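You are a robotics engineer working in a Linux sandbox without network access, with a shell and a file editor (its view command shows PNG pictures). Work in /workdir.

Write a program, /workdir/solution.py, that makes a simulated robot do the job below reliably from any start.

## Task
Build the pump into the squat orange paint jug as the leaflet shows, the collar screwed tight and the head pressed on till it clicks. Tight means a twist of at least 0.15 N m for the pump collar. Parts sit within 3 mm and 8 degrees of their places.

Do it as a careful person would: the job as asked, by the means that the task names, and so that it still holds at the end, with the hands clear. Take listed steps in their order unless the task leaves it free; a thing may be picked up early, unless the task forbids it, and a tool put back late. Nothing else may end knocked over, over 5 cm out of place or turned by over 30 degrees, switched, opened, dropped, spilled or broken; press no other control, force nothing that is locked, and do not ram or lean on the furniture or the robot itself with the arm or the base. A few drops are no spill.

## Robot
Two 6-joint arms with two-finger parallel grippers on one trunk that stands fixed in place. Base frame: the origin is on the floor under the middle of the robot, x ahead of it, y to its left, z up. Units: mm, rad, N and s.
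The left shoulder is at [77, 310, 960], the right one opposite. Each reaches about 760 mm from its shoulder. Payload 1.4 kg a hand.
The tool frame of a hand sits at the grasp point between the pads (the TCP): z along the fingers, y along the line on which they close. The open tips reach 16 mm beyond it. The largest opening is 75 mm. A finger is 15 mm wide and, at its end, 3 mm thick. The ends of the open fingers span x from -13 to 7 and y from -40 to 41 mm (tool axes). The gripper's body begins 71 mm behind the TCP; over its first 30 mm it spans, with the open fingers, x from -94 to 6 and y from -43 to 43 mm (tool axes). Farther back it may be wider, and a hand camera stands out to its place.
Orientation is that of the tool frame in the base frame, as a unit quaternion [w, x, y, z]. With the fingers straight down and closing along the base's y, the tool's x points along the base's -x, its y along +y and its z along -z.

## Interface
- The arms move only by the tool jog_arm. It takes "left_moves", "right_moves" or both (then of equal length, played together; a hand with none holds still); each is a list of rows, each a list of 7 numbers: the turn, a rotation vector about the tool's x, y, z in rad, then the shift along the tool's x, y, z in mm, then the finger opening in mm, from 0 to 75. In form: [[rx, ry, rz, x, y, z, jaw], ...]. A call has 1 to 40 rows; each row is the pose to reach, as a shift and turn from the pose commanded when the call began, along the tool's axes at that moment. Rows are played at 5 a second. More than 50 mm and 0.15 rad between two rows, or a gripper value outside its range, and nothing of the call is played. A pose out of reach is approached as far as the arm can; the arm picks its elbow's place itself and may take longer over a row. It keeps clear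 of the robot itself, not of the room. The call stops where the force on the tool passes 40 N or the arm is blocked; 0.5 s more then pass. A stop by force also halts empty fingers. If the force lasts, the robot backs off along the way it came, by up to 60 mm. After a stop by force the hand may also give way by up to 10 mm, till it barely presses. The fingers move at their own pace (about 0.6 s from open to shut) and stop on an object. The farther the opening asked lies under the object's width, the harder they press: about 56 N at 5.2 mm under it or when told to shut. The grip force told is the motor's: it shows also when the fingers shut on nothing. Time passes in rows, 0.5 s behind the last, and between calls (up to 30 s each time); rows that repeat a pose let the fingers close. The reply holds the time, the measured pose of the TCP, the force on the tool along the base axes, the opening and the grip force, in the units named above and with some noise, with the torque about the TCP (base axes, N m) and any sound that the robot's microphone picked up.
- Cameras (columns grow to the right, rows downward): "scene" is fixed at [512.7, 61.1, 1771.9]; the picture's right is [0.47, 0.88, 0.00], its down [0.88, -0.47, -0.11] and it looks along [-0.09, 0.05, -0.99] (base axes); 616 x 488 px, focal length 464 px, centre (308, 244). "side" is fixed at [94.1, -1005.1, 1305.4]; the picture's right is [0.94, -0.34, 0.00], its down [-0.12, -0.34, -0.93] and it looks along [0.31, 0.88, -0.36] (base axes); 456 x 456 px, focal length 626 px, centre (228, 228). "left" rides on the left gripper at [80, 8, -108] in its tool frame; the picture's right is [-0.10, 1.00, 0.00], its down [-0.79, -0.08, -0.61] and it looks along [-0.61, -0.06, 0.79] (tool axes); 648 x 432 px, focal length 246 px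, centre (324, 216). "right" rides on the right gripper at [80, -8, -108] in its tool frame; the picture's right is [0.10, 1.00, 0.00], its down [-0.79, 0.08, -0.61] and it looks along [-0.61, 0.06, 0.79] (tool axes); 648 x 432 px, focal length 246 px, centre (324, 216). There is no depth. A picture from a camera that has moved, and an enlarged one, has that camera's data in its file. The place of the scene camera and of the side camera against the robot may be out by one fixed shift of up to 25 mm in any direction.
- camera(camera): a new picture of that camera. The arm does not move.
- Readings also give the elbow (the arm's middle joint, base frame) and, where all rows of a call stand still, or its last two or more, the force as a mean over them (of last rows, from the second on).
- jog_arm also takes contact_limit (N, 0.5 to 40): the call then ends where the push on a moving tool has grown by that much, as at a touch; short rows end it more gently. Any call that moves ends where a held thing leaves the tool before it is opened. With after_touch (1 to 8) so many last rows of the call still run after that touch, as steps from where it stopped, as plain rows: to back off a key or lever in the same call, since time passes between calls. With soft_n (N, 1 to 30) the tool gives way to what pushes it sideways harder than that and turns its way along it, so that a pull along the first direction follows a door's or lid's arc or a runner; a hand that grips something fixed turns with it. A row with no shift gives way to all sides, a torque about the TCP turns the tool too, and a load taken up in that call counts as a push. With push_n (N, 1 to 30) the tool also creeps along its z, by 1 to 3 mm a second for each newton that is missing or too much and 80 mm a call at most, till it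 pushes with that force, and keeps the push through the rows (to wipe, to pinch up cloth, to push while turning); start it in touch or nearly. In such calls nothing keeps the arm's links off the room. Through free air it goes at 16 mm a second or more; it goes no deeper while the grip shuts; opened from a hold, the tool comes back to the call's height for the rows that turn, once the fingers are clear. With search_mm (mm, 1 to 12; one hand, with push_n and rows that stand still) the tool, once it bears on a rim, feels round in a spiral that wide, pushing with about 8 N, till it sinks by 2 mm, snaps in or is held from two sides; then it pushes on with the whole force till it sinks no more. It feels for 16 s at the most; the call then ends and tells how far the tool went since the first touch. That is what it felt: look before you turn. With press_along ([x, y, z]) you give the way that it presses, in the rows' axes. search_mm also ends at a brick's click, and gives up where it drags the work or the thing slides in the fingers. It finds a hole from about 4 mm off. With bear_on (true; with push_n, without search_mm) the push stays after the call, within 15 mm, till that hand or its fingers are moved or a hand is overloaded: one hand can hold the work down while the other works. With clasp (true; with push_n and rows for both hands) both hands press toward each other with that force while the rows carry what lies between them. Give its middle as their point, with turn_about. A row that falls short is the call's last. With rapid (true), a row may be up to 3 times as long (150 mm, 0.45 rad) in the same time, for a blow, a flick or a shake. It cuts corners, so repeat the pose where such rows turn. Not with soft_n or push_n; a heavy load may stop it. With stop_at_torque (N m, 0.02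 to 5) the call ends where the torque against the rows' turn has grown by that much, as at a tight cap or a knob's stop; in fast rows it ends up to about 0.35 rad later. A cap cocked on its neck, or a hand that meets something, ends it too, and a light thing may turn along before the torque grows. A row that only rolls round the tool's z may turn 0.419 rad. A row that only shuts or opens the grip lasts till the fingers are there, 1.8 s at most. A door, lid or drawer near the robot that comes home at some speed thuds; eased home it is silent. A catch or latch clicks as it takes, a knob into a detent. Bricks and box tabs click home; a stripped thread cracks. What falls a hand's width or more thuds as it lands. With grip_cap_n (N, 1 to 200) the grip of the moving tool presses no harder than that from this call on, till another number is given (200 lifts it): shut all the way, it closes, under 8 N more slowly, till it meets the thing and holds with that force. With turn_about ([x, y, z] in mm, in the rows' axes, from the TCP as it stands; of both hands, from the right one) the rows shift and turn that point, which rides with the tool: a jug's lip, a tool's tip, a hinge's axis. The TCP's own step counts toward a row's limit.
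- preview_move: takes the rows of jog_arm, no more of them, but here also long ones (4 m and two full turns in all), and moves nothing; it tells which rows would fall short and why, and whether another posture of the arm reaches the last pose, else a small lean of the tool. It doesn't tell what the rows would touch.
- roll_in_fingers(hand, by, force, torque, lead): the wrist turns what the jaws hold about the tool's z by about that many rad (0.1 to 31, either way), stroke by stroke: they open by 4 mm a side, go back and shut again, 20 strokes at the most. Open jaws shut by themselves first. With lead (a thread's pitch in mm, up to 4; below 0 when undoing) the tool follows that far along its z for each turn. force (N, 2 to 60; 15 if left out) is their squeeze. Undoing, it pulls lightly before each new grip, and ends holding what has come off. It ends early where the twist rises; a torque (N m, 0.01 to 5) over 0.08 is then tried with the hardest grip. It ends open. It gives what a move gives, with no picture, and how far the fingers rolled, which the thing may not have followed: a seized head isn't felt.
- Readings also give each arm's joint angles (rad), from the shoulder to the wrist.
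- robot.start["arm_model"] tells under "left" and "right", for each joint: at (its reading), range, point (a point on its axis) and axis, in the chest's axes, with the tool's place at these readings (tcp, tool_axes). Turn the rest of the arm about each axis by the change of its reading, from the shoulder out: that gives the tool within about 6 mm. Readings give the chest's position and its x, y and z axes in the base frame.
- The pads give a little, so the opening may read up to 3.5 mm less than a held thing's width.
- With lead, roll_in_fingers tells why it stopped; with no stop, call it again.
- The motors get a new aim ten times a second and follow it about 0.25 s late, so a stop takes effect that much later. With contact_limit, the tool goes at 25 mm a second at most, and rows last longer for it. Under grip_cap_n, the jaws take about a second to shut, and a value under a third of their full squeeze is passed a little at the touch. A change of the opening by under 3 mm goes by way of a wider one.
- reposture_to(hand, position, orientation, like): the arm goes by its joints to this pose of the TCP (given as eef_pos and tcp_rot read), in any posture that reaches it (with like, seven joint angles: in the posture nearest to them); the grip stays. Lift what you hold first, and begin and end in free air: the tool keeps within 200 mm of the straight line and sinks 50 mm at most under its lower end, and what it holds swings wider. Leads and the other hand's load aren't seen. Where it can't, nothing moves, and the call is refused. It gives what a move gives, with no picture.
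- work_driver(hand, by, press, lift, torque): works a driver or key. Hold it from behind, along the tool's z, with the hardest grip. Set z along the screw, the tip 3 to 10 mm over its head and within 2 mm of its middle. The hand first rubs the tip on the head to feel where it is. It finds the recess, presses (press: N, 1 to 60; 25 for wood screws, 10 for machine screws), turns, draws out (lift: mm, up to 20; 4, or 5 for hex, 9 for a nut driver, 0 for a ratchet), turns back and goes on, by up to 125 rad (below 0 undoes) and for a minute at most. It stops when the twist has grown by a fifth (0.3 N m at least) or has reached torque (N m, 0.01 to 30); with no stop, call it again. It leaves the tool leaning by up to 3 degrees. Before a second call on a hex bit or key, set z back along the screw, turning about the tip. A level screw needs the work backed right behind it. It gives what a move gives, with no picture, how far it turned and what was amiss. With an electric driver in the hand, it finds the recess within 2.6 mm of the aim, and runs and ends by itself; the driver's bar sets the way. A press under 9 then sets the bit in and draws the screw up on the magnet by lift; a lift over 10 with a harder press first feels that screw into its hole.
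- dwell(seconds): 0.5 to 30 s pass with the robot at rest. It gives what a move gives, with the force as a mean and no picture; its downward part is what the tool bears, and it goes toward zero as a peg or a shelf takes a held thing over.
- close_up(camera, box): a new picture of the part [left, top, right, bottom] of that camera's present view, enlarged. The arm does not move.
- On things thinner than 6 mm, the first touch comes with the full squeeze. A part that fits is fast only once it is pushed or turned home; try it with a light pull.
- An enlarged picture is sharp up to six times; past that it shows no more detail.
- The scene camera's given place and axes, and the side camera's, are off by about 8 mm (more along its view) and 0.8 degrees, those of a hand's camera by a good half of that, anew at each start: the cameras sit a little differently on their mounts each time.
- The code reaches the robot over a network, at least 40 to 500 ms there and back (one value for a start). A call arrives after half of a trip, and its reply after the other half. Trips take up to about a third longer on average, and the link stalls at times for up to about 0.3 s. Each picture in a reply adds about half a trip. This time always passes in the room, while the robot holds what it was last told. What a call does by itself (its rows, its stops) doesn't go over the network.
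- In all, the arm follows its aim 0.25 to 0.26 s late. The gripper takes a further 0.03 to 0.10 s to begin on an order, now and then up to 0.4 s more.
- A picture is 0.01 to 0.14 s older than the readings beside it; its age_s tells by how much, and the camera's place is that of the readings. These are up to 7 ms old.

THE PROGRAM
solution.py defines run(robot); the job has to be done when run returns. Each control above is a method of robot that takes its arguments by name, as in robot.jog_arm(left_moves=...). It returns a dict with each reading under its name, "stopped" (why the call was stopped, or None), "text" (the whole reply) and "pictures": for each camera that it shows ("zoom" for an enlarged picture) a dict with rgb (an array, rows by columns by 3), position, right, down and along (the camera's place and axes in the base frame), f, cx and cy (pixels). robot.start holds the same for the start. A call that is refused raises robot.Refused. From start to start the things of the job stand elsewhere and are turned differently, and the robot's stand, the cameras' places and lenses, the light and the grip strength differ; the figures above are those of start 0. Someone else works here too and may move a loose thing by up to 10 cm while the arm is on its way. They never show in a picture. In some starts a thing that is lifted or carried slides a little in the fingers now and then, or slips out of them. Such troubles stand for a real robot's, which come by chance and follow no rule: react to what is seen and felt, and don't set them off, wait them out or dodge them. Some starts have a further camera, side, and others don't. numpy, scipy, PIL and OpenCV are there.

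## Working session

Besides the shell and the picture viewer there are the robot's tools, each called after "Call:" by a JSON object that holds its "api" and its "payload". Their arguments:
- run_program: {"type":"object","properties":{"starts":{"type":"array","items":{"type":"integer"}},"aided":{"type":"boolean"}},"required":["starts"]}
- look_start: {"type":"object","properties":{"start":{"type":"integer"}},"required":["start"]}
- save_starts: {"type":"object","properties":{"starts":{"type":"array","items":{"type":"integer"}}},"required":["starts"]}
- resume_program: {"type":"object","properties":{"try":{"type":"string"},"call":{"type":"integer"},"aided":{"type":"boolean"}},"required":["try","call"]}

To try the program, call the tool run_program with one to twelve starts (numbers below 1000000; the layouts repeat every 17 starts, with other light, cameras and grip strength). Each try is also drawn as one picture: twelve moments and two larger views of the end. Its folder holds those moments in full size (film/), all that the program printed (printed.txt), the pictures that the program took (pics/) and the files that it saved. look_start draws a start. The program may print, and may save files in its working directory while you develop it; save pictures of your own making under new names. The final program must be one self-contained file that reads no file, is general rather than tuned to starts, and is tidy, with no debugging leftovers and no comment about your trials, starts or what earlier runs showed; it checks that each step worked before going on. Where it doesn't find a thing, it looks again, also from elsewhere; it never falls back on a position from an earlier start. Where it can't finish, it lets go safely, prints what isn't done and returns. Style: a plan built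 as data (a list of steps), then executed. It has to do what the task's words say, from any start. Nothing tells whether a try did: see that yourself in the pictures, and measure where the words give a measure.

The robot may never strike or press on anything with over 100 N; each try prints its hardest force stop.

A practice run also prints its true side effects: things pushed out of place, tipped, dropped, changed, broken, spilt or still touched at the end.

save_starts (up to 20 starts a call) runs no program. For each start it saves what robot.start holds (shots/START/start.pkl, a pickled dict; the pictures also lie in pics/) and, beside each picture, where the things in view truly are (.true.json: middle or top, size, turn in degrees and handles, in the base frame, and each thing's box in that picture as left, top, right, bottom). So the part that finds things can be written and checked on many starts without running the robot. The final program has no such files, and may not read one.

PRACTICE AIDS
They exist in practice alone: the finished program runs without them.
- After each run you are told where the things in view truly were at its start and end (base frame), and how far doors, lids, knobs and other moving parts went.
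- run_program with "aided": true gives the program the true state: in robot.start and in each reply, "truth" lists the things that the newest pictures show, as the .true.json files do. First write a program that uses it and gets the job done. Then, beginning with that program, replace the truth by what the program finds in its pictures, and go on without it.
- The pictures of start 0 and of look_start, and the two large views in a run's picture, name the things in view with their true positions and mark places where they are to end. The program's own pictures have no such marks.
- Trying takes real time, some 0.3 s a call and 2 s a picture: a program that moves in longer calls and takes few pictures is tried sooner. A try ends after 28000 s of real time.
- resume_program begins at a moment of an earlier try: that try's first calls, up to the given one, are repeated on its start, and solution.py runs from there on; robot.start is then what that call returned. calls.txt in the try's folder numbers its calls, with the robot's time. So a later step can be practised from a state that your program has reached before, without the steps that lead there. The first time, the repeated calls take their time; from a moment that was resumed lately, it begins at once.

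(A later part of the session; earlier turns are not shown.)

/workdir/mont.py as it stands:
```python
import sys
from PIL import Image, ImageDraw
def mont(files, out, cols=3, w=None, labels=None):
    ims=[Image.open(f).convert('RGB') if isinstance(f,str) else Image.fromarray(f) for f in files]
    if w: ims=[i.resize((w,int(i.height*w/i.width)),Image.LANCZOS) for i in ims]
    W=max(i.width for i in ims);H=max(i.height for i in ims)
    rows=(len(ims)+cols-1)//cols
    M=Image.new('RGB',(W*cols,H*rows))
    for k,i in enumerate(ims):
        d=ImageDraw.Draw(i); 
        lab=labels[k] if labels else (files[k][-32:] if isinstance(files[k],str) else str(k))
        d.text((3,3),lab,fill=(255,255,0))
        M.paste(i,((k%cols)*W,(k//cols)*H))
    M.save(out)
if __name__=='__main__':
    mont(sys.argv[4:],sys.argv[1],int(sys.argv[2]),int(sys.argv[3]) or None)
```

```bash
cd /workdir && cat src/e_shop.py src/f_find.py
```

```text
# ---------------------------------------------------------------- the robot at its table

class Trouble(Exception):
    """A step did not go as planned."""


class Lost(Trouble):
    """Things are not where they were believed to be."""

    def __init__(self, things):
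        super().__init__("lost sight of the " + " and the ".join(thing.name for thing in things))
        self.things = things


def raised(T, height):
    return pose(UP * height) @ T


def eased(length):
    """Shares of a way that is so many strides long, in steps that grow at its start and shrink toward its end."""
    count = int(length + 3.5)
    k = np.arange(count)
    steps = np.minimum(np.minimum((k + 1) / 2, 0.7 ** (4 - count + k).clip(0)), 1)
    return np.cumsum(steps) / steps.sum()


def between(A, B, stride):
    """Poses on the straight way from A to B, without A."""
    shift, spin = B[:3, 3] - A[:3, 3], rotvec(inv(A) @ B)
    shares = eased(max(np.linalg.norm(shift) / stride, np.linalg.norm(spin) / 0.07))
    return np.array([pose(A[:3, 3] + shift * s, A[:3, :3] @ rot(spin * s)) for s in shares])


def misfits(report, things, least=0.62):
    return [thing for thing in things if report[thing][0] >= 14 and report[thing][1] < least]


def merit(report, subjects):
    counts, shares = np.transpose(list(report.values()))
    weights = np.sqrt(counts) * [1 + (frame in subjects) for frame in report] + 1e-9
    return weights @ shares / weights.sum()


class Workshop:
    """Moving and looking, with the belief kept up to date."""

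    def __init__(self, robot):
        self.robot = robot
        self.belief = Belief()
        self.arms = [Arm(robot, side, self.belief) for side in ("left", "right")]
        self.table = self.belief.add("table", None, pose(UP * TABLE), sigma=[0, 0, 2, 0, 0, 0])
        self.things = {name: self.belief.add(name, self.table, np.eye(4), solids, [0] * 6)
                       for name, solids in SHAPES.items()}
        for thing in self.things.values():
            thing.shown = False
        for name, (holder, T, play) in HOLDERS.items():
            self.belief.place(self.things[name], self.things[holder], T, play)
        self.jug, self.label = self.things["jug"], self.things["label"]
        seen = robot.start["pictures"]["scene"]
        axes = squared(np.transpose([seen["right"], seen["down"], seen["along"]]))
        self.scene = self.belief.add("scene", None, pose(seen["position"], axes), sigma=[14, 14, 16, 0.7, 0.7, 0.7])
        self.heard = ""
        self.homes = {}
        self.clicked = False
        for arm in self.arms:
            view = View(arm.camera, robot.start["pictures"][arm.side])
            self.belief.refine(view, arm.fingers, self.belief.seek(view, arm.fingers))

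    def other(self, arm):
        return self.arms[arm is self.arms[0]]

    def present(self):
        return [thing for thing in self.things.values() if thing.present()]

    def standing(self):
        return [thing for thing in self.present() if thing.parent is self.table]

    def family(self, thing):
        """The thing and all that it carries."""
        return [other for other in self.present() if thing in other.chain()]

    def base_of(self, thing):
        """The lowest thing of a stack."""
        return thing if thing.parent not in self.things.values() else self.base_of(thing.parent)

    # ------------------------------------------------------------ room

    def room(self, arm, postures, opening=None, ignore=()):
        """For each posture, the least gap between the arm and the things on the table, up to 40 mm."""
        centres, radii = arm.spheres(postures, opening)
        gaps = np.minimum(centres[..., 2] - self.table.point()[2], radii + 40)
        for thing in self.present():
            if thing in ignore or thing is arm.held:
                continue
            local = apply(inv(thing.world()), centres)
            for solid in thing.solids:
                near = np.linalg.norm(local - solid.centre, axis=-1) < solid.reach + gaps
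                if near.any():
                    gaps[near] = np.minimum(gaps[near], solid.gap(local[near]))
        return (gaps - radii).min(1)

    def apart(self, arm, postures, other_postures=None):
        """For each posture, the gap to the other arm beyond the 25 mm that the arms keep between them."""
        other = self.other(arm)
        centres, radii = arm.spheres(postures)
        others, other_radii = other.spheres(other.posture() if other_postures is None else other_postures)
        reach = radii[:, None] + np.tile(other_radii, len(others))
        return np.array([(cdist(c, others.reshape(-1, 3)) - reach).min() for c in centres]) - 25

    # ------------------------------------------------------------ moving

    def play(self, arm, aims, **options):
        """Commands the joint aims in turn. Returns why the arm stopped early, or None."""
        aims = arm.paced(aims)
        for first in range(0, len(aims), 40):
            before, part = arm.q, aims[first:first + 40]
            reply = self.robot.jog_arm(**{arm.side + "_moves": arm.rows(part)}, **options)
            for each in self.arms:
                each.take(reply)
            self.heard += "".join(line for line in reply["text"].splitlines() if line.startswith("heard"))
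            travel = np.abs(arm.q - before).max()
            arm.aim = part[-1]
            arm.friction.drift(travel)
            stop = reply["stopped"] or ("out of reach" if "out of reach" in reply["text"] else None)
            if stop:
                arm.aim = arm.q
                arm.friction.restart(arm.read.point(), *((1, 0.003) if reply["stopped"] else (15, 0.04)))
            if arm.held:
                self.unsettle(arm.held, min(0.3 + 3 * travel, 2))
            for each in self.arms:
                self.check_hold(each)
            if stop:
                return stop
        return None

    def check_hold(self, arm):
        thing = arm.held
        if thing and arm.width < 0.5 * arm.hold_width:
            arm.held = None
            self.belief.place(thing, self.table, inv(self.table.world()) @ thing.world(), [0] * 6)
            thing.shown = False
            raise Trouble("the %s slipped out of the fingers" % thing.name)

    def bear(self, arm, tools, pushes, twist=0.0, **options):
        """Moves in touch with the work, pushing down (N) and twisting (N m) at the pads. Returns as play does."""
        postures = self.postures(arm, tools) - arm.offsets()
        aims, _ = arm.aims_along(postures)
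        pushes = np.broadcast_to(pushes, len(postures))
        aims += [arm.strain(q, PAD, push, twist) for q, push in zip([arm.q, *postures], [pushes[0], *pushes])]
        return self.play(arm, np.r_[aims, aims[-1:]], **options)

    def drive(self, arm, postures, **options):
        """Moves through free air along true postures."""
        aims, way = arm.aims_along(postures - arm.offsets())
        stop = self.play(arm, np.r_[aims, aims[-1:]], **options)
        if stop:
            raise Trouble("the %s arm was stopped: %s" % (arm.side, stop))
        arm.learn(way)

    def postures(self, arm, tools):
        postures, margins = arm.solve(tools, arm.q)
        if margins.min() < -0.1:
            raise Trouble("the way is out of the %s arm's reach" % arm.side)
        return postures

    def slide(self, arm, goal, stride=6):
        """A straight move."""
        self.drive(arm, self.postures(arm, between(arm.tool.world(), goal, stride)))

    def settle(self, arm, goal, level=1.0, height=2.0, point=PAD, tries=8):
        """Brings a point of the hand to its place in the goal, within tolerances in mm. Returns whether it did."""
        tolerances = np.array([level, level, height, 0.02, 0.02, 0.03])
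        far = 0
        for turn in range(tries + 1):
            now = arm.tool.world()
            miss = np.r_[apply(goal, point) - apply(now, point), rotvec(goal @ inv(now))]
            size = np.abs(miss / tolerances)
            there = max(np.hypot(*size[:2]), size[2], size[3:].max() / 1.5) < 1 + 0.1 * max(turn - 3, 0)
            if there or turn == tries:
                return there
            if np.linalg.norm(miss[:3]) > 10 or np.linalg.norm(miss[3:]) > 0.06:
                far += 1
                if far > 2:
                    raise Trouble("the %s hand does not get to its place" % arm.side)
                self.slide(arm, goal)
            else:
                self.slip(arm, arm.best_slip(miss, point, tolerances))

    def slip(self, arm, step):
        friction, before, way = arm.friction, arm.q + arm.angles, np.sign(step)
        ready = arm.led(arm.q, way)
        aim = ready + step + way * friction.stuck * 0.4 * Friction.JUMP
        stop = self.play(arm, arm.limited([ready, (ready + aim) / 2, aim, aim]))
        if stop:
            raise Trouble("the %s arm was stopped: %s" % (arm.side, stop))
        gone = (arm.q + arm.angles - before) / 2
        slid = np.sign(gone) * (np.abs(gone) > 0.4 * Friction.JUMP + 0.0005)
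        friction.stuck = np.where((slid == way) | (way == 0), 0, friction.stuck + 1)
        arm.learn(slid)

    def route(self, arm, goal):
        """A clear way to the goal as true postures: straight, or else by one or two places of more room."""
        start = arm.posture()
        (end,), (margin,) = arm.solve(goal)
        if margin < 0:
            raise Trouble("a place is out of the %s arm's reach" % arm.side)
        room = min(20.0, self.room(arm, [start, end]).min() - 1)
        apart = min(10.0, self.apart(arm, [start, end]).min() - 1)

        def leg(a, b):
            length, turn = np.sum(strides(arm.forward(np.linspace(a, b, 9))), axis=1)
            postures = a + (b - a) * eased(max(length / 20, turn / 0.07, np.abs(b - a).max() / 0.09))[:, None]
            clear = self.room(arm, postures).min() >= room and self.apart(arm, postures).min() >= apart
            return postures if clear else None

        def havens(q):
            T = arm.forward(q)
            inward = -rot(UP * arm.bearing(T[:3, 3]))[:, 0]
            shifts = [UP * up + inward * back for up, back in
                      ((0, 0), (50, 0), (60, 50), (120, 30), (0, 80), (130, 110), (200, 60), (60, 170), (220, 160))]
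            postures, margins = arm.solve([pose(shift) @ T for shift in shifts], q)
            return [q] + list(postures[1:][margins[1:] > 0.03])

        outs = [(q, leg(start, q) if k else np.zeros((0, 6))) for k, q in enumerate(havens(start))]
        ins = [(q, leg(q, end) if k else np.zeros((0, 6))) for k, q in enumerate(havens(end))]
        pairs = [(a, b) for a in outs for b in ins if a[1] is not None and b[1] is not None]
        for (a, first), (b, last) in sorted(pairs, key=lambda pair: len(pair[0][1]) + len(pair[1][1])):
            middle = leg(a, b)
            if middle is not None:
                return np.concatenate([first, middle, last])
        raise Trouble("no clear way for the %s arm" % arm.side)

    def travel(self, arm, goal):
        self.drive(arm, self.route(arm, goal))

    def jaws(self, arm, opening, **options):
        arm.jaw = float(np.clip(opening, 0, 75))
        self.play(arm, [arm.aim] * 2, **options)

    # ------------------------------------------------------------ looking

    def picture(self, camera, focus=None, radius=None):
        """A view through a camera, enlarged so that a ball round the focus fills it."""
        if focus is not None:
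            whole = self.robot.start["pictures"][camera.name]
            size = np.array(whole["rgb"].shape[1::-1])
            local = apply(inv(camera.world()), focus)
            depth = max(local[2], 30)
            half = size / 2 * np.clip(2 * radius * whole["f"] / depth / size.min(), 1 / 6, 1)
            middle = np.clip(whole["f"] * local[:2] / depth + [whole["cx"], whole["cy"]], half, size - half)
            if half[0] < 0.45 * size[0]:
                window = [int(round(x)) for x in np.r_[middle - half, middle + half]]
                return View(camera, self.robot.close_up(camera=camera.name, box=window)["pictures"]["zoom"])
        return View(camera, self.robot.camera(camera=camera.name)["pictures"][camera.name])

    def unsettle(self, thing, size):
        """Allows for a thing having shifted by about size mm, in the ways that it is free to."""
        base = self.base_of(thing)
        if base.parent is not self.table:
            self.belief.loosen(base, size * np.array([1, 0.1, 1, 0.4, 2, 0.4]), inv(base.T) @ pose(PAD))
            return
        self.belief.loosen(base, size * np.array([1, 1, 0, 0, 0, base.name in ("board", "block")]))
        if thing is not base:
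            wobble = 1.2 if thing.name == "spring" else 0.3
            self.belief.loosen(thing, size * np.array([wobble / 2, wobble / 2, 0.5, wobble, wobble, thing.name == "head"]))

    def take_in(self, view):
        """Returns for each thing how many samples of its outline were in sight and the share that met an edge."""
        for arm in self.arms:
            self.belief.loosen(arm.tool, [0.2, 0.2, 0.2, 0.06, 0.06, 0.06])
        frames = self.present()
        frames += [frame for arm in self.arms if arm.held or arm.camera is view.camera for frame in arm.fingers]
        guess = self.belief.seek(view, frames)
        if np.abs(guess.reshape(-1, 6)[:, 3:]).max() > 0.12:
            self.belief.shift(guess)
            guess = self.belief.seek(view, frames)
        report = self.belief.refine(view, frames, guess)
        for thing in self.standing():
            self.unsettle(thing, 1.0 if view.camera is self.scene else 0.1)
        return report

    def fit(self, view, subjects, shifts=(0, 3, 10)):
        """Takes in a view, allowing for ever greater shifts of the hands and the things till they fit it well."""
        before, best, doubtful = self.belief.copy(), None, subjects
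        for size in shifts:
            self.belief.restore(before)
            for arm in self.arms:
                arm.doubt(np.full(6, 0.001 * size))
            for thing in doubtful:
                self.unsettle(thing, size)
            report = self.take_in(view)
            if best is None or merit(report, subjects) > merit(best, subjects) + 0.03:
                best, after = report, self.belief.copy()
            if merit(best, subjects) > 0.85 and not misfits(best, subjects, 0.78):
                break
            doubtful = dict.fromkeys([*subjects, *misfits(best, self.present(), 0.78)])
        astray = misfits(best, subjects)
        self.belief.restore(before if astray else after)
        if astray:
            raise Lost(astray)
        return best

    def look(self, arm, focus, radius, *subjects):
        return self.fit(self.picture(arm.camera, focus, radius), subjects)
# ---------------------------------------------------------------- finding things by their colours

# Log brightness, red less green and green less blue, all against the table's colour; then how far each may stray.
TONES = {
    "table": ((-0.05, 0, 0), (0.35, 0.03, 0.03)),
    "orange": ((0, 0.23, 0.24), (0.6, 0.08, 0.08)),
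    "wood": ((0, 0.085, 0.105), (0.45, 0.035, 0.04)),
    "red": ((-0.45, 0.32, -0.01), (0.6, 0.14, 0.05)),
    "blue": ((-0.2, -0.11, -0.16), (0.6, 0.07, 0.08)),
    "white": ((0.55, 0, -0.01), (0.28, 0.03, 0.035)),
    "black": ((-1.2, 0.02, 0.02), (0.55, 0.09, 0.09)),
}


def circle(radius, z, count=8):
    a = np.arange(count) * 2 * np.pi / count
    return np.c_[radius * np.cos(a), radius * np.sin(a), 0 * a + z]


def frame_of(half_x, half_y, z):
    corners = np.array([(1, 1, 1), (-1, 1, 1), (-1, -1, 1), (1, -1, 1)]) * (half_x, half_y, z)
    return np.concatenate([np.linspace(corners[k - 1], corners[k], 4, endpoint=False) for k in range(4)])


# Points on and round each thing, and the tone that they show.
MARKS = {
    "jug": [("orange", np.r_[circle(44, 90, 12), circle(28, 110)]), ("table", circle(72, 30, 12))],
    "collar": [("white", circle(12.5, 32)), ("black", circle(1.5, 31, 3)), ("table", circle(34, 8))],
    "ring": [("red", circle(9, 12)), ("table", circle(19, 4))],
    "board": [("wood", frame_of(67, 52, 12)), ("table", frame_of(86, 71, 0)),
              ("table", np.linspace((-35, 25, 15), (-35, 25, 60), 4))],
    "block": [("wood", frame_of(38, 28, 12)), ("table", frame_of(55, 45, 0))],
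    "piston": [("blue", np.linspace((0, 0, 25), (0, 0, 65), 4))],
    "head": [("black", np.r_[circle(8, 27, 5), np.linspace((0, -22, 20), (0, -55, 20), 5)])],
}

CELL = 3.0
PLAN_GRID = np.stack(np.meshgrid(np.arange(150, 850, CELL), np.arange(-560, 480, CELL), indexing="ij"), -1)


class Tones:
    """How well each place over the table shows each tone in a view."""

    def __init__(self, view, level):
        self.view, self.level, self.plans = view, level, {}
        colours = self.sample(view.smooth, 0)[90:160, 90:250].reshape(-1, 3)
        colours = colours[(np.ptp(colours, axis=1) < 0.3 * colours.max(1)) & (colours.max(1) > 45)]
        relative = (view.smooth + 2) / (np.median(colours, axis=0) if len(colours) > 50 else np.full(3, 110))
        total = relative.sum(2, keepdims=True)
        self.features = np.concatenate([np.log(total / 3), -np.diff(relative, axis=2) / total], 2)
        self.maps = {}

    def map(self, tone):
        if tone not in self.maps:
            usual, spread = TONES[tone]
            self.maps[tone] = np.exp(-0.5 * (((self.features - usual) / spread) ** 2).sum(2)).astype(np.float32)
        return self.maps[tone]

    def sample(self, image, z):
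        pixels, depth = self.view.project(np.dstack([PLAN_GRID, np.full(PLAN_GRID.shape[:2], self.level + z)]))
        pixels = np.where(depth[..., None] > 30, pixels, -9).astype(np.float32)
        return cv2.remap(image, pixels[..., 0], pixels[..., 1], cv2.INTER_LINEAR)

    def at(self, tone, point):
        """The tone at a point that is given against a place on the table, for every such place."""
        key = (tone, 4 * round(point[2] / 4))
        if key not in self.plans:
            self.plans[key] = np.pad(self.sample(self.map(tone), key[1]), 60)
        i, j = np.rint(point[:2] / CELL).astype(int) + 60
        return self.plans[key][i:i + PLAN_GRID.shape[0], j:j + PLAN_GRID.shape[1]]

    def places(self, marks, yaws):
        """The few best poses on the table for the marks, with their scores."""
        best = np.zeros(PLAN_GRID.shape[:2], np.float32)
        best_yaw = np.zeros_like(best)
        for yaw in yaws:
            score = 1.0
            for tone, points in marks:
                score = score * (0.03 + sum(self.at(tone, p) for p in points @ rot(UP * yaw).T) / len(points))
            best_yaw[score > best] = yaw
            best = np.maximum(best, score)
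        found = []
        for _ in range(3):
            cell = np.unravel_index(best.argmax(), best.shape)
            found.append((best[cell] ** (1 / len(marks)), upright(*PLAN_GRID[cell], 0, best_yaw[cell])))
            best[np.linalg.norm(PLAN_GRID - PLAN_GRID[cell], axis=2) < 30] = 0
        return found

    def label_votes(self, belief, jug, yaws):
        """For each turn of the jug, how well its label would explain which of its wall is not orange."""
        out = circle(1, 0, 180)
        points = (jug.point() + 52.8 * out + np.array([17, 24, 32, 48, 56, 63])[:, None, None] * UP).reshape(-1, 3)
        weights = (unit(self.view.camera.point() - points) * np.tile(out, (6, 1))).sum(1) - 0.15
        weights = (weights.clip(0) * belief.in_sight(self.view, points)).reshape(6, -1)
        weights = np.minimum(weights, np.minimum(np.roll(weights, 1, 1), np.roll(weights, -1, 1)))
        pixels = self.view.project(points)[0].astype(np.float32).reshape(6, -1, 2)
        orange, pale = (cv2.remap(image, pixels[..., 0], pixels[..., 1], cv2.INTER_LINEAR)
                        for image in (self.map("orange"), self.map("white") + self.map("table")))
        bearings = np.arctan2(out[:, 1], out[:, 0])
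        covered = np.abs(wrap(bearings - yaws[:, None] + np.pi / 2)) < LABEL_HALF
        return covered @ ((pale.clip(0, 1) - orange) * weights).sum(0)


class Finder(Workshop):
    """Finding things anywhere on the table."""

    # Places for a hand with a view of the table: x, y outward, z and the turn toward the middle.
    LOOKOUTS = ((300, 400, 980, 0.6), (330, 150, 1010, 0.2), (200, 520, 1020, 0.7))

    def park(self, arm, lookout=0):
        x, y, z, yaw = self.LOOKOUTS[lookout]
        goal = pose((x, y * arm.sign, z), leaning(-yaw * arm.sign, 0.65))
        if np.linalg.norm(arm.tool.point() - goal[:3, 3]) > 30:
            self.travel(arm, goal)

    def viewpoints(self, cameras):
        """The cameras where they are, and then again with the hands at each of their lookouts."""
        yield from cameras
        for lookout in range(len(self.LOOKOUTS)):
            for arm in self.arms:
                if arm.held or arm.jaw > 0:
                    self.park(arm, lookout)
            yield from cameras

    def find(self, things):
        for camera in self.viewpoints([self.scene] + [arm.camera for arm in self.arms]):
            view = self.picture(camera)
            self.take_in(view)
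            tones = Tones(view, self.table.point()[2])
            things = [thing for thing in things if not self.spot(thing, tones)]
            if not things:
                return
        raise Lost(things)

    def spot(self, thing, tones):
        """Looks more closely at the places whose colours suit the thing, till its outline fits one."""
        marks = list(MARKS.get(thing.name, ()))
        for child in self.things.values():
            if child.parent is thing and child.shown and child.name in MARKS:
                marks.append((MARKS[child.name][0][0], apply(child.T, MARKS[child.name][0][1])))
        turns = thing.name in ("board", "block", "head")
        size = max(np.linalg.norm(solid.centre) + solid.reach for solid in thing.solids)
        camera, before = tones.view.camera, self.belief.copy()
        for score, T in tones.places(marks, np.radians(np.arange(0, 360, 6)) if turns else [0]) if marks else ():
            if score < 0.42:
                break
            self.belief.place(thing, self.table, T, [80, 80, 0, 0, 0, 5 * turns])
            self.belief.tie(thing, camera, 5)
            report = self.take_in(self.picture(camera, thing.point(20), 0.8 * size + 20))
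            counts, shares = np.transpose([report[member] for member in self.family(thing)])
            if counts.sum() > 20 and counts @ shares > 0.76 * counts.sum():
                return True
            self.belief.restore(before)
        return False

    def look_round(self, arm, subject):
        """A wide look, which also follows up the other things if they have been moved."""
        view = self.picture(arm.camera)
        standing = self.standing()
        for thing in standing:
            self.unsettle(thing, 0.7)
        report = self.fit(view, list({subject, self.base_of(subject)}))
        for thing in misfits(report, standing):
            level = self.table.point()[2]
            self.spot(thing, Tones(view, level)) or self.spot(thing, Tones(self.picture(self.scene), level))

    def find_label(self, arm):
        """The turn of the jug, from an end of its label on which the colours and the edges agree."""
        yaws = np.radians(np.arange(0.5, 360))
        for camera in self.viewpoints([arm.camera, self.other(arm).camera, self.scene]):
            view = self.picture(camera, self.jug.point(55), 80)
            self.fit(view, [self.jug], (1, 4, 12))
            votes = Tones(view, self.table.point()[2]).label_votes(self.belief, self.jug, yaws)
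            yaw = yaws[votes.argmax()]
            if votes[np.abs(wrap(yaws - yaw)) > np.radians(8)].max() > votes.max() - 1.5:
                continue
            before = self.belief.copy()
            self.belief.place(self.label, self.jug, upright(0, 0, 0, yaw - yaw_of(self.jug.world())), [0, 0, 0, 0, 0, 2])
            count, share = self.belief.refine(view, [self.label], self.belief.seek(view, [self.label]))[self.label]
            self.label.shown = False
            found, doubt = yaw_of(self.label.world()), np.sqrt(self.belief.cover[self.label.slot, self.label.slot][5, 5])
            if count > 25 and share > 0.6 and doubt < 0.015 and abs(wrap(found - yaw)) < np.radians(4):
                return found
            self.belief.restore(before)
        raise Trouble("the jug's label is not to be seen")
```

```bash
cd /workdir && sed -n 1,290p src/g_job.py
```

```text
# ---------------------------------------------------------------- the job

@dataclass
class Gate:
    """A narrow place on a part's way in (mm)."""

    name: str           # the thing that the part meets,
    mouth: float        # at this height of that thing
    own: float          # and this height of its own
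    within: float       # how well it has to be centred


@dataclass
class Part:
    """How a part is handled (mm, N). Heights are those above its own foot, or of its foot in the jug."""

    name: str
    width: float        # across the grip
    height: float
    grip: float         # height of the pads
    squeeze: float
    gates: tuple
    release: float      # height in the jug at which it is let go
    seat: float         # height at which it rests,
    slack: float        # give or take; None where it is out of sight


BARREL = Part("barrel", 26.4, 137.2, 136, 30,
              (Gate("jug", NECK_TOP, 0, 3), Gate("jug", NECK_TOP, 52, 4), Gate("jug", NECK_TOP, 63, 1)), 14, 12.1, 1.5)
BALL = Part("ball", 14, 14, 12.5, 15, (Gate("barrel", 137.2, 0, 1.5),), 149, 74, None)
SPRING = Part("spring", 18.6, 33.2, 32, 15, (Gate("barrel", 137.2, 0, 1),), 130.5, 91, None)
PISTON = Part("piston", 11.8, 70.2, 62, 25, (Gate("barrel", 137.2, 0, 0.9),), 126.5, 125.2, 2.5)
COLLAR = Part("collar", 48.2, 32.1, 12.5, 40,
              (Gate("piston", 70.2, 0, 3), Gate("piston", 70.2, 27, 1), Gate("jug", NECK_TOP, 0, 0.8)), 126.5, 128, 7)
RING = Part("ring", 22.7, 13, 10.5, 20, (Gate("piston", 70.2, 0, 0.9),), 156, 153.6, 2)
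HEAD = Part("head", 32.6, 27.9, 23, 200, (Gate("piston", 70.2, 0, 0.8),), 183.3, 183.8, 2.5)
PARTS = {part.name: part for part in (BARREL, BALL, SPRING, PISTON, COLLAR, RING, HEAD)}

HOVER = 4.0
COLLAR_HOME, COLLAR_PITCH, TIGHT = 121.9, 4.0, 0.15
TRIES = 5
SPINS = np.radians(np.arange(0, 360, 10))


def grip_pose(part, spin, lean):
    """The tool's pose in the part's frame."""
    return pose(UP * part.grip, leaning(spin, lean)) @ pose(-PAD)


def spout_in_the_way(part, spins):
    return (np.abs(wrap(spins - np.pi / 2)) > np.radians(46)) & (part is HEAD)


def turned(T, centre, angle):
    """A pose turned about the upright through a point."""
    return upright(*centre, angle) @ pose(-centre) @ T


class Handler(Finder):
    """Taking parts up, carrying them to the jug and turning them there."""

    # ------------------------------------------------------------ choosing

    def rate(self, arm, tool_sets, opening, ignore):
        """A cost for each set of poses that the tool has to take: low for easy reach and much room."""
        tool_sets = np.asarray(tool_sets)
        postures, margins = arm.solve(tool_sets)
        postures, margins = postures.reshape(len(tool_sets), -1, 6), margins.reshape(len(tool_sets), -1).min(1)
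        bend = np.abs(postures[..., 4] - np.pi / 2).max(1)
        stretch = np.maximum(1.1 - postures[..., 2].min(1), 0)
        cost = np.where(margins > 0.07, 15 * np.maximum(0.2 - margins, 0) + 0.5 * bend + 12 * stretch ** 2, np.inf)
        fine = np.isfinite(cost)
        if fine.any():
            gaps = self.room(arm, postures[fine], opening, ignore).reshape(fine.sum(), -1).min(1)
            cost[fine] += np.where(gaps > 0.5, 2 * np.maximum(1 - gaps / 12, 0), np.inf)
        return cost

    def column(self, part, grip):
        """The tool's highest and lowest pose over the jug."""
        top = self.hover(part.gates[0]) + 18
        return [pose(self.jug.point(z)) @ grip for z in (top, part.release)]

    def rate_putting(self, part, arm, grips):
        return self.rate(arm, [self.column(part, grip) for grip in grips], part.width + 8,
                         [self.things[part.name]] + self.family(self.jug))

    def lift_of(self, part):
        """How far a part has to rise to be clear of what it stands in."""
        thing = self.things[part.name]
        if self.jug in thing.chain():
            return self.column(part, np.eye(4))[0][2, 3] - thing.point()[2]
        return 100.0 if part is BARREL else 40.0

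    def choose_grip(self, part):
        """The arm and the tool's pose on the part that suit both ends of the move."""
        thing, lift = self.things[part.name], self.lift_of(part)
        best = (np.inf,)
        for arm in self.arms:
            for lean in np.radians(np.arange(25, 80, 5)):
                grips = np.array([grip_pose(part, spin, lean) for spin in SPINS])
                taking = self.rate(arm, [[raised(thing.world() @ grip, z) for z in (0, lift)] for grip in grips],
                                   part.width + 14, self.family(self.jug if self.jug in thing.chain() else thing))
                taking[spout_in_the_way(part, SPINS)] = np.inf
                across = max(-arm.sign * thing.point()[1], 0)
                cost = taking.min() + self.rate_putting(part, arm, grips).min() + 2 * abs(lean - 0.75) + across / 200
                if cost < best[0]:
                    best = (cost, arm, grips[taking.argmin()])
        if not np.isfinite(best[0]):
            raise Trouble("no hand can take the %s to the jug" % part.name)
        return best[1:]

    def choose_spin(self, part, arm):
        """The turn with which the held part is best put in."""
        costs = self.rate_putting(part, arm, [upright(0, 0, 0, spin) @ inv(arm.held.T) for spin in SPINS])
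        if part is HEAD:
            costs += 0.7 * np.abs(wrap(SPINS - yaw_of(self.label.world())))
        if not np.isfinite(costs.min()):
            raise Trouble("the jug is out of the %s hand's reach" % arm.side)
        return SPINS[costs.argmin()]

    def choose_stroke(self, part, angle):
        """The arm and grip that can turn a part on the jug by the most of an angle, and how far that is."""
        thing, step = self.things[part.name], np.radians(5)
        spins = np.arange(72) * step * np.sign(angle)
        steps = min(int(abs(angle) / step) + 1, 36)
        best = (np.inf,)
        for arm in self.arms:
            for lean in np.radians(np.arange(35, 70, 5)):
                grips = np.array([grip_pose(part, spin, lean) for spin in spins])
                costs = self.rate(arm, [[thing.world() @ grip] for grip in grips], 75, self.family(self.jug))
                worst = np.maximum.accumulate([np.roll(costs, -k) for k in range(steps + 1)])
                worst[worst > 1.7] = np.inf
                worst[:, spout_in_the_way(part, spins)] = np.inf
                worst += 3 * step * (steps - np.arange(steps + 1))[:, None] + abs(lean - 0.8)
                length, first = np.unravel_index(worst.argmin(), worst.shape)
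                if length and worst[length, first] < best[0]:
                    best = (worst[length, first], arm, grips[first], np.clip(angle, -length * step, length * step))
        if not np.isfinite(best[0]):
            raise Trouble("no hand can turn the %s" % part.name)
        return best[1:]

    # ------------------------------------------------------------ the idle hand

    def watch(self, arm, focus, keep_off):
        """Puts the idle hand's camera where it sees the focus from across the working hand's line of sight."""
        sight = focus - (keep_off[0] @ self.other(arm).camera.T)[:3, 3]
        options = []
        for bearing in arm.bearing(focus) + np.radians(np.arange(-70, 71, 10)):
            for distance in (220, 260, 300, 350):
                for lean in np.radians((35, 45)):
                    axes = leaning(bearing, lean)
                    eye = focus - distance * rot(UP * bearing) @ [np.cos(0.35), 0, -np.sin(0.35)]
                    across = abs(np.sin(bearing - np.arctan2(sight[1], sight[0])))
                    options.append((pose(eye - axes @ arm.camera.T[:3, 3], axes), distance / 150 - 4 * across))
        tools = np.array([T for T, _ in options])
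        costs = self.rate(arm, tools[:, None], 75, ()) + [cost for _, cost in options]
        arm.jaw, fine = 75.0, np.flatnonzero(np.isfinite(costs))
        if len(fine):
            gaps = self.apart(arm, arm.solve(tools[fine])[0], self.other(arm).solve(keep_off)[0])
            costs[fine[gaps < 10]] = np.inf
        if np.isfinite(costs.min()):
            self.travel(arm, tools[costs.argmin()])
        else:
            self.park(arm)

    def make_way(self, arm, keep_off):
        """Parks the idle hand if it is near the poses that the working hand is to take."""
        postures = arm.solve(keep_off)[0]
        if self.apart(arm, np.r_[postures, np.linspace(arm.posture(), postures[0], 6)[1:]]).min() < 20:
            self.park(self.other(arm))

    # ------------------------------------------------------------ taking hold

    def reach_for(self, part, arm, grip):
        """Brings the open fingers round a part, looking at it on the way down."""
        thing = self.things[part.name]
        clear = part.height - part.grip + 14.5
        arm.jaw = min(75.0, part.width + 30)
        self.make_way(arm, [raised(thing.world() @ grip, z) for z in (50, 0, self.lift_of(part))])
        before = thing.point()
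        self.travel(arm, raised(thing.world() @ grip, clear + 30))
        self.look_round(arm, thing)
        if np.linalg.norm(thing.point() - before) > 15:
            raise Trouble("the %s has been moved" % part.name)
        arm.jaw = min(75.0, part.width + 14)
        for height, within, radius in ((clear, 2, 45), (5, 1.5, 35)):
            self.settle(arm, raised(thing.world() @ grip, height), within, 2.5)
            self.look(arm, thing.point(part.grip), max(radius, part.width), thing)
        self.settle(arm, thing.world() @ grip, 1.0, 1.0)

    def grasp(self, part, arm):
        self.jaws(arm, 0, grip_cap_n=part.squeeze)
        if abs(arm.width - part.width + 1) > 3:
            raise Trouble("the fingers closed to %.1f mm on the %s" % (arm.width, part.name))

    def pick(self, part):
        """Returns the arm that holds the part."""
        thing = self.things[part.name]
        for arm in self.arms:
            if arm.held is thing:
                return arm
        arm, grip = self.choose_grip(part)
        lift = self.lift_of(part)
        self.reach_for(part, arm, grip)
        self.grasp(part, arm)
        self.homes.setdefault(thing, (thing.parent, thing.T))
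        T = inv(arm.tool.world()) @ thing.world()
        T[:3, :3] = swing(T[:3, 2], unit(T[:3, 2] * [1, 0, 1])) @ T[:3, :3]
        T[:3, 3] += apply(inv(arm.tool.world()), thing.point(part.grip)) * [1, 0, 1] - apply(T, UP * part.grip)
        self.belief.place(thing, arm.tool, T, [1.2, 0.3, 1.2, 0.5, 1.5, 0.5], inv(T) @ pose(PAD))
        arm.held, arm.hold_width = thing, arm.width
        self.slide(arm, raised(arm.tool.world(), lift))
        self.look(arm, thing.point(part.grip - min(part.height / 3, 20)), 40, thing)
        return arm

    # ------------------------------------------------------------ putting in

    def height_in_jug(self, thing):
        return thing.point()[2] - self.jug.point()[2]

    def mouth(self, gate):
        return self.things[gate.name].point(gate.mouth)

    def hover(self, gate):
        """The height in the jug at which a part is centred for a gate."""
        return (self.mouth(gate) - self.jug.point())[2] - gate.own + HOVER

    def over(self, arm, gate, height, spin):
        """The tool's pose that holds its part upright over a gate, with its foot at a height in the jug."""
        return upright(*self.mouth(gate)[:2], self.jug.point(height)[2], spin) @ inv(arm.held.T)

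    def off_centre(self, part, gate):
        """How far a part's axis lies from that of the gate, where the two meet."""
        thing = self.things[part.name]
        own = np.clip((self.mouth(gate) - thing.point())[2], 0, part.height)
        return np.linalg.norm(apply(inv(self.things[gate.name].world()), thing.point(own))[:2])

    def line_up(self, part, arm, gate, spin):
        """Centres the held part just above a gate, looking from two sides after each move."""
        met, held = self.things[gate.name], arm.held
        for _ in range(7):
            goal = self.over(arm, gate, self.hover(gate), spin)
            self.settle(arm, goal, 0.7 * gate.within, 2.0, apply(held.T, UP * gate.own))
            for viewer in (self.other(arm), arm):
                self.look(viewer, self.mouth(gate) + UP * (3 - gate.own / 3 * (part is COLLAR)), 32, held, met)
            if self.off_centre(part, gate) < gate.within:
                return
        raise Trouble("the %s could not be centred" % part.name)

    def offer(self, part):
        """Takes a part to the jug and through its gates, up to the last. Returns the arm and the part's turn."""
        arm = self.pick(part)
        watcher, spin = self.other(arm), self.choose_spin(part, arm)
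        column = self.column(part, upright(0, 0, 0, spin) @ inv(arm.held.T))
        met, mouth = self.things[part.gates[0].name], self.mouth(part.gates[0])
        self.make_way(arm, column)
        self.travel(arm, column[0])
        self.look(arm, None, None, arm.held, self.jug)
        self.watch(watcher, mouth, column)
        self.look_round(watcher, self.jug)
        if np.linalg.norm(self.mouth(part.gates[0]) - mouth) > 15:
            raise Trouble("the jug has been moved")
        self.look(watcher, mouth + UP * min(part.height / 2 + 10, 55), max(part.height / 2 + 10, 50), arm.held, met)
        for gate in part.gates:
            self.line_up(part, arm, gate, spin)
        return arm, spin

    def sink(self, part, arm, spin, depth):
        """Takes the held part a short step down through its last gate, with no push. Returns whether it went in."""
        held, gate = arm.held, part.gates[-1]
        before = self.height_in_jug(held)
        stop = self.bear(arm, between(arm.tool.world(), self.over(arm, gate, before - depth, spin), 5), 0)
        self.unsettle(held, 1.2)
        self.unsettle(self.things[gate.name], 0.5)
        top, mouth = held.point(part.height), self.mouth(gate)
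        self.look(self.other(arm), (top + mouth) / 2, max(abs(top[2] - mouth[2]) / 2 + 12, 36), held, self.things[gate.name])
        return not stop and self.height_in_jug(held) < before - 0.45 * depth and self.off_centre(part, gate) < 4

    def lower(self, part, arm, spin):
        """Lowers the held part to where it is let go. Where it catches, it is lifted out and centred anew."""
        gate, catches = part.gates[-1], 0
        while (above := self.height_in_jug(arm.held) - part.release) > 3.5:
            if not self.sink(part, arm, spin, min(above, 14)):
                catches += 1
                if catches > 1 and self.height_in_jug(arm.held) < part.seat + (part.slack or 0):
                    return
                if catches > 4:
                    raise Trouble("the %s keeps catching on the %s" % (part.name, gate.name))
                now = arm.tool.world()
                self.bear(arm, between(now, raised(now, self.hover(gate) + 2 - self.height_in_jug(arm.held)), 5), 0)
```

```bash
cd /workdir && sed -n 290,545p src/g_job.py
```

```text
                self.bear(arm, between(now, raised(now, self.hover(gate) + 2 - self.height_in_jug(arm.held)), 5), 0)
                self.look(self.other(arm), self.mouth(gate) + 5 * UP, 36, arm.held, self.things[gate.name])
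                self.line_up(part, arm, gate, spin)

    def let_go(self, part, arm):
        """Opens the fingers, takes the hand up and away, and allows for what the touch has shifted."""
        thing = self.things[part.name]
        T = inv(self.jug.world()) @ thing.world()
        arm.held = None
        self.belief.place(thing, self.jug, T, [1, 1, 2, 1, 1, 3 * (part is HEAD)])
        self.jaws(arm, part.width + 14)
        self.slide(arm, raised(arm.tool.world(), part.height - part.grip + 30))
        for member in self.family(self.jug):
            self.unsettle(member, 0.5 if member is self.jug else 2)

    def seat(self, part):
        """Checks that a part which was let go has come to rest in its place."""
        thing = self.things[part.name]
        focus, yaw = thing.point(part.grip), yaw_of(thing.T)
        viewers = sorted(self.arms, key=lambda arm: -np.linalg.norm(arm.tool.point() - focus))
        if part.slack is None:
            before = self.belief.copy()
            count, share = self.look(viewers[0], focus, 40)[thing]
            if count >= 14 and share > 0.72:
                raise Trouble("the %s is stuck in the barrel's mouth" % part.name)
            self.belief.restore(before)
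            self.belief.place(thing, self.jug, upright(0, 0, part.seat), [0] * 6)
            thing.shown = False
            return
        self.belief.place(thing, self.jug, upright(0, 0, part.seat, yaw), [0.7, 0.7, 1 + part.slack / 2, 1, 1, 3 * (part is HEAD)])
        for viewer in viewers:
            self.look(viewer, thing.point(part.height - 15), 48, thing)
        if abs(self.height_in_jug(thing) - part.seat) > part.slack:
            raise Trouble("the %s rests %.1f mm off its seat" % (part.name, self.height_in_jug(thing) - part.seat))

    def turn(self, arm, thing, angle, push):
        """Turns the gripped thing about its upright while pushing it down."""
        hold = arm.tool.world()
        angles = np.r_[0, 0, angle * eased(abs(angle) / 0.06)]
        pushes = np.minimum(np.arange(1, len(angles) + 1) / 2, 1) * push
        stop = self.bear(arm, [turned(hold, thing.point(), a) for a in angles], pushes)
        if stop:
            raise Trouble("the hand was stopped while turning the %s: %s" % (thing.name, stop))

    def ease(self, arm, opening):
        """Takes the push off a hand and opens it."""
        self.bear(arm, [arm.tool.world()] * 3, [3, 1.5, 0])
        self.jaws(arm, opening)

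    def back_off(self, arm):
        """Takes a hand, with what it holds, straight up out of the work."""
        if not arm.held and arm.jaw == 0:
            self.jaws(arm, arm.width + 14)
        tools = [raised(arm.tool.world(), z) for z in range(0, 170, 10)]
        postures, margins = arm.solve(tools, arm.q)
        free = (self.room(arm, postures) > 15) | (np.roll(margins, -1) < 0) | (np.arange(len(tools)) == len(tools) - 1)
        if free.argmax():
            self.bear(arm, between(tools[0], tools[free.argmax()], 6), 0)


class Job(Handler):
    """The steps of the plan. Each may be begun again after trouble."""

    def survey(self):
        for arm in self.arms:
            self.park(arm)
        names = ("jug", "board", "collar", "ring", "block")
        self.find([self.things[name] for name in names])
        for arm in self.arms:
            self.look(arm, np.mean([self.things[name].point(40) for name in names], 0), 200, self.jug)

    def insert(self, part):
        if self.things[part.name].parent is self.jug:
            with suppress(Trouble):
                return self.seat(part)
        arm, spin = self.offer(part)
        self.lower(part, arm, spin)
        self.let_go(part, arm)
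        self.seat(part)

    def screw(self, part):
        """Turns the collar stroke by stroke till it is all but home."""
        collar = self.things[part.name]
        arm, grip, sweep = self.choose_stroke(part, -2.0)
        self.park(self.other(arm))
        self.reach_for(part, arm, grip)
        for _ in range(16):
            above = self.height_in_jug(collar) - COLLAR_HOME
            angle = np.clip(0.3 - above * 2 * np.pi / COLLAR_PITCH, sweep, -0.2)
            self.grasp(part, arm)
            self.turn(arm, collar, angle, 6)
            self.ease(arm, 75)
            self.belief.loosen(collar, [0.2, 0.2, 1.5 + 2 * (above > 6), 0.3, 0.3, 0])
            self.unsettle(self.jug, 1)
            self.look(arm, collar.point(15), 45, collar)
            if self.height_in_jug(collar) < COLLAR_HOME + 0.5:
                return self.slide(arm, raised(arm.tool.world(), 45))
            start = collar.world() @ grip
            self.drive(arm, self.postures(arm, [turned(start, collar.point(), a) for a in angle * (1 - eased(-angle / 0.08))]))
            self.look(arm, collar.point(15), 45, collar)
            self.settle(arm, collar.world() @ grip, 1.2, 2)
        raise Trouble("the collar does not run home")

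    def tighten(self, part):
        """Twists the collar in short pulls while pressing the jug on the table, till the jug has to turn with it.

        A bare jug gives way at about 0.1 N m; each newton of push adds 0.014 N m to that.
        """
        collar = self.things[part.name]
        arm, grip, sweep = self.choose_stroke(part, -1.0)
        watcher = self.other(arm)
        self.park(watcher)
        yaw = self.find_label(watcher)
        self.reach_for(part, arm, grip)
        self.grasp(part, arm)
        hold, dragged = arm.tool.world(), 0.0
        shares = np.r_[np.zeros(5), np.linspace(0, 1, 8), np.ones(6)]
        pushes = np.r_[np.linspace(6, 18, 5), np.full(10, 18), np.linspace(15, 7, 4)]
        for pull in range(max(round(-sweep / 0.2), 2)):
            self.bear(arm, [turned(hold, collar.point(), -0.2 * (pull + share)) for share in shares], pushes)
            twist, before, yaw = arm.torque[2], yaw, self.find_label(watcher)
            slip = np.degrees(wrap(before - yaw))
            dragged += slip * (slip > 5)
            self.note(twist, slip)
            if dragged and (twist > TIGHT or dragged > 14):
                break
        self.ease(arm, 75)
        self.belief.loosen(collar, [0.1, 0.1, 0.5, 0.2, 0.2, 0])
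        self.unsettle(self.jug, 1.5)
        self.look(arm, collar.point(15), 45, collar)
        self.slide(arm, raised(arm.tool.world(), 45))
        if not dragged or self.height_in_jug(collar) > COLLAR_HOME + 1:
            raise Trouble("the collar is not tight")

    def note(self, *a):
        pass

    def press(self, part):
        """Pushes the head on with a little more force each time till it clicks. The push eases within the same call."""
        head = self.things[part.name]
        if not self.clicked:
            self.find_label(self.arms[0])
            arm, spin = self.offer(part)
            self.sink(part, arm, spin, self.height_in_jug(head) - self.hover(part.gates[0]) + HOVER + 3)
            self.heard = ""
            for push in (9, 14, 19, 24):
                start, depth = arm.tool.world(), self.height_in_jug(head) - part.release
                tools = [raised(start, -depth * share) for share in np.linspace(0, 2, 21).clip(0, 1)]
                self.bear(arm, tools, push * (1 - np.abs(np.linspace(-1, 1, 21))))
                self.clicked = "snap" in self.heard or "click" in self.heard
                if self.clicked:
                    break
                self.unsettle(head, 1)
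                self.unsettle(self.things["piston"], 1.5)
                self.look(self.other(arm), head.point(5), 45, head)
                if self.height_in_jug(head) > part.release + 9:
                    raise Trouble("the head has not found the stem")
            else:
                raise Trouble("the head has not clicked")
            self.let_go(part, arm)
        self.seat(part)

    def aim(self, part):
        """Turns the head till its spout is over the middle of the label."""
        head = self.things[part.name]
        for _ in range(5):
            angle = wrap(self.find_label(self.arms[0]) - yaw_of(head.world()))
            if abs(angle) < np.radians(3):
                return
            arm, grip, angle = self.choose_stroke(part, angle)
            self.make_way(arm, [turned(head.world() @ grip, head.point(), a) for a in (0, angle)])
            self.reach_for(part, arm, grip)
            self.grasp(part, arm)
            hold = arm.tool.world()
            self.turn(arm, head, angle, 1)
            head.T = head.T @ upright(0, 0, 0, wrap(yaw_of(arm.tool.world()) - yaw_of(hold)))
            self.let_go(part, arm)
            self.seat(part)
        raise Trouble("the spout does not stay over the label")

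    def put_back(self, arm):
        """Sets what a hand holds down where it was taken from."""
        thing = arm.held
        if thing:
            part, (parent, T) = PARTS[thing.name], self.homes[thing]
            self.park(self.other(arm))
            self.travel(arm, raised(parent.world() @ T @ inv(thing.T), 20 + 80 * (part is BARREL)))
            self.take_in(self.picture(arm.camera))
            self.bear(arm, between(arm.tool.world(), parent.world() @ T @ inv(thing.T), 5), 0)
            arm.held = None
            self.belief.place(thing, parent, T, [1, 1, 1, 1, 1, 1])
            self.jaws(arm, part.width + 14)

    def withdraw(self):
        for arm in self.arms:
            self.back_off(arm)
            self.park(arm)

    def recover(self, trouble):
        """Frees the hands and finds what has gone astray."""
        for arm in self.arms:
            self.back_off(arm)
        lost = [self.base_of(thing) for thing in getattr(trouble, "things", ())]
        lost = [thing for thing in dict.fromkeys(lost) if thing.parent is self.table]
        if lost:
            self.find(lost)

    def attempt(self, step, *arguments):
        """Carries out a step, beginning it anew after trouble. Returns the last trouble if it cannot be done."""
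        trouble = None
        for _ in range(TRIES):
            try:
                if trouble:
                    self.recover(trouble)
                step(self, *arguments)
                return None
            except (Trouble, self.robot.Refused) as error:
                trouble = error
                self.troubled(error)
        return trouble

    def troubled(self, error):
        pass


PLAN = [
    ("find the things", Job.survey),
    ("put the barrel into the jug", Job.insert, BARREL),
    ("put the ball into the barrel", Job.insert, BALL),
    ("put the spring on the ball", Job.insert, SPRING),
    ("put the piston on the spring", Job.insert, PISTON),
    ("set the collar on the jug's neck", Job.insert, COLLAR),
    ("screw the collar down", Job.screw, COLLAR),
    ("tighten the collar", Job.tighten, COLLAR),
    ("put the dose ring on the stem", Job.insert, RING),
    ("press the head on till it clicks", Job.press, HEAD),
    ("turn the spout over the label", Job.aim, HEAD),
    ("take the hands clear", Job.withdraw),
]


def run(robot):
    job = Job(robot)
    for index, (_, step, *arguments) in enumerate(PLAN):
        trouble = job.attempt(step, *arguments)
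        if trouble:
            for arm in job.arms:
                job.attempt(Job.put_back, arm)
            job.attempt(Job.withdraw)
            print("Stopped because %s. Not done: %s." % (trouble, "; ".join(title for title, *_ in PLAN[index:])))
            return
    print("The pump is built into the jug.")
```

```bash
cd /workdir && ls runs | tr '\n' ' ' | tail -c 700; echo; cat replay.py; grep -n "=====\|DONE\|TROUBLE\|SAVED" runs/032_start1021/dev.log | cut -c1-140 | head -40; du -sh runs; df -h . | tail -1
```

```text
start11 004_start0 005_start0 006_start7 007_start2 008_start2 009_start2 010_start2 011_start2 011_start9 012_start2 013_start2 014_start2 015_start2 016_start2 017_start2 018_start2 019_start2 020_start2 021_start2 022_start2 023_start2 024_start2 025_start2 027_start16 027_start3 028_start16 029_start2 029_start5 030_start1 030_start10 030_start12 030_start4 030_start6 030_start8 031_start101 031_start13 031_start14 031_start15 031_start17 031_start19 031_start20 031_start203 031_start22 031_start24 031_start26 031_start28 032_start1020 032_start1021 032_start1022 032_start1023 032_start1024 032_start1025 032_start1026 032_start1027 032_start1028 032_start1029 032_start1034 032_start1036 
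from dev import *
from mont import mont
import glob
class Dummy:
    Refused=Exception
    def __init__(s,n): s.start=pickle.load(open('/workdir/shots/%d/start.pkl'%(n%17),'rb'))
_J=None
def load(path,after=False):
    global _J
    d=pickle.load(open(path,'rb'))
    if _J is None: _J=Job(Dummy(0))
    J=_J; fr=J.belief.frames; st,cov=d['after' if after else 'copy']
    J.belief.restore(([(T,None if p is None else fr[p],sh) for T,p,sh in st],cov))
    for a in J.arms:
        a.held=next((t for t in J.things.values() if t.parent is a.tool),None)
    cam=next(f for f in fr if f.name==d['cam'])
    v=View(cam,dict(rgb=cv2.imdecode(d['jpg'],1),f=d['f'],cx=d['centre'][0]+.5,cy=d['centre'][1]+.5))
    return J,v,d
def rep_str(rep): return ' '.join('%s:%d/%.2f'%(k.name.replace(' finger','F'),n,sh) for k,(n,sh) in rep.items() if n>5)
def section(v,frame,rr,z0,z1,k=10):
    W=frame.world(); e=apply(inv(W),v.camera.point()); side=unit(np.cross(UP,e))
    R,Z=np.meshgrid(np.arange(-rr,rr,1/k),np.arange(z1,z0,-1/k)); P=apply(W,R[...,None]*side+Z[...,None]*UP)
    px=v.project(P)[0].astype(np.float32); im=np.clip(cv2.remap(v.rgb,px[...,0],px[...,1],cv2.INTER_CUBIC)*1.2,0,255).astype(np.uint8)
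    for z in range(int(np.ceil(z0)),int(z1)+1):
        y=int(round((z1-z)*k)); cv2.line(im,(0,y),(14 if z%5==0 else 5,y),(255,0,0),1)
        if z%10==0: cv2.putText(im,str(z),(16,y+4),0,.4,(255,0,0))
    for s in frame.solids:
        if isinstance(s,Lathe) and np.allclose(s.T,np.eye(4)):
            for r,z in s.rz:
                for sg in(1,-1): cv2.circle(im,(int(round((rr+sg*r)*k)),int(round((z1-z)*k))),2,(0,255,0),-1)
    return im
1:===== 0 find the things
17:SAVED 0 at call 10
18:DONE 0 call 10 t 11.5 real 37
19:===== 1 put the barrel into the jug
73:SAVED 1 at call 59
74:DONE 1 call 59 t 112.1 real 259
75:===== 2 put the ball into the barrel
106:SAVED 2 at call 90
107:DONE 2 call 90 t 187.5 real 403
108:===== 3 put the spring on the ball
147:SAVED 3 at call 131
148:DONE 3 call 131 t 272.3 real 562
149:===== 4 put the piston on the spring
254:TROUBLE call 239 pic 112 Trouble('the piston keeps catching on the barrel')
360:TROUBLE call 322 pic 175 Trouble('the piston keeps catching on the barrel')
442:TROUBLE call 385 pic 228 Trouble('the piston keeps catching on the barrel')
451:TROUBLE call 391 pic 232 Lost('lost sight of the jug')
480:TROUBLE call 410 pic 251 Lost('lost sight of the barrel')
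4.8G	runs
/dev/vda        252G  6.4G   75G   8% /
```

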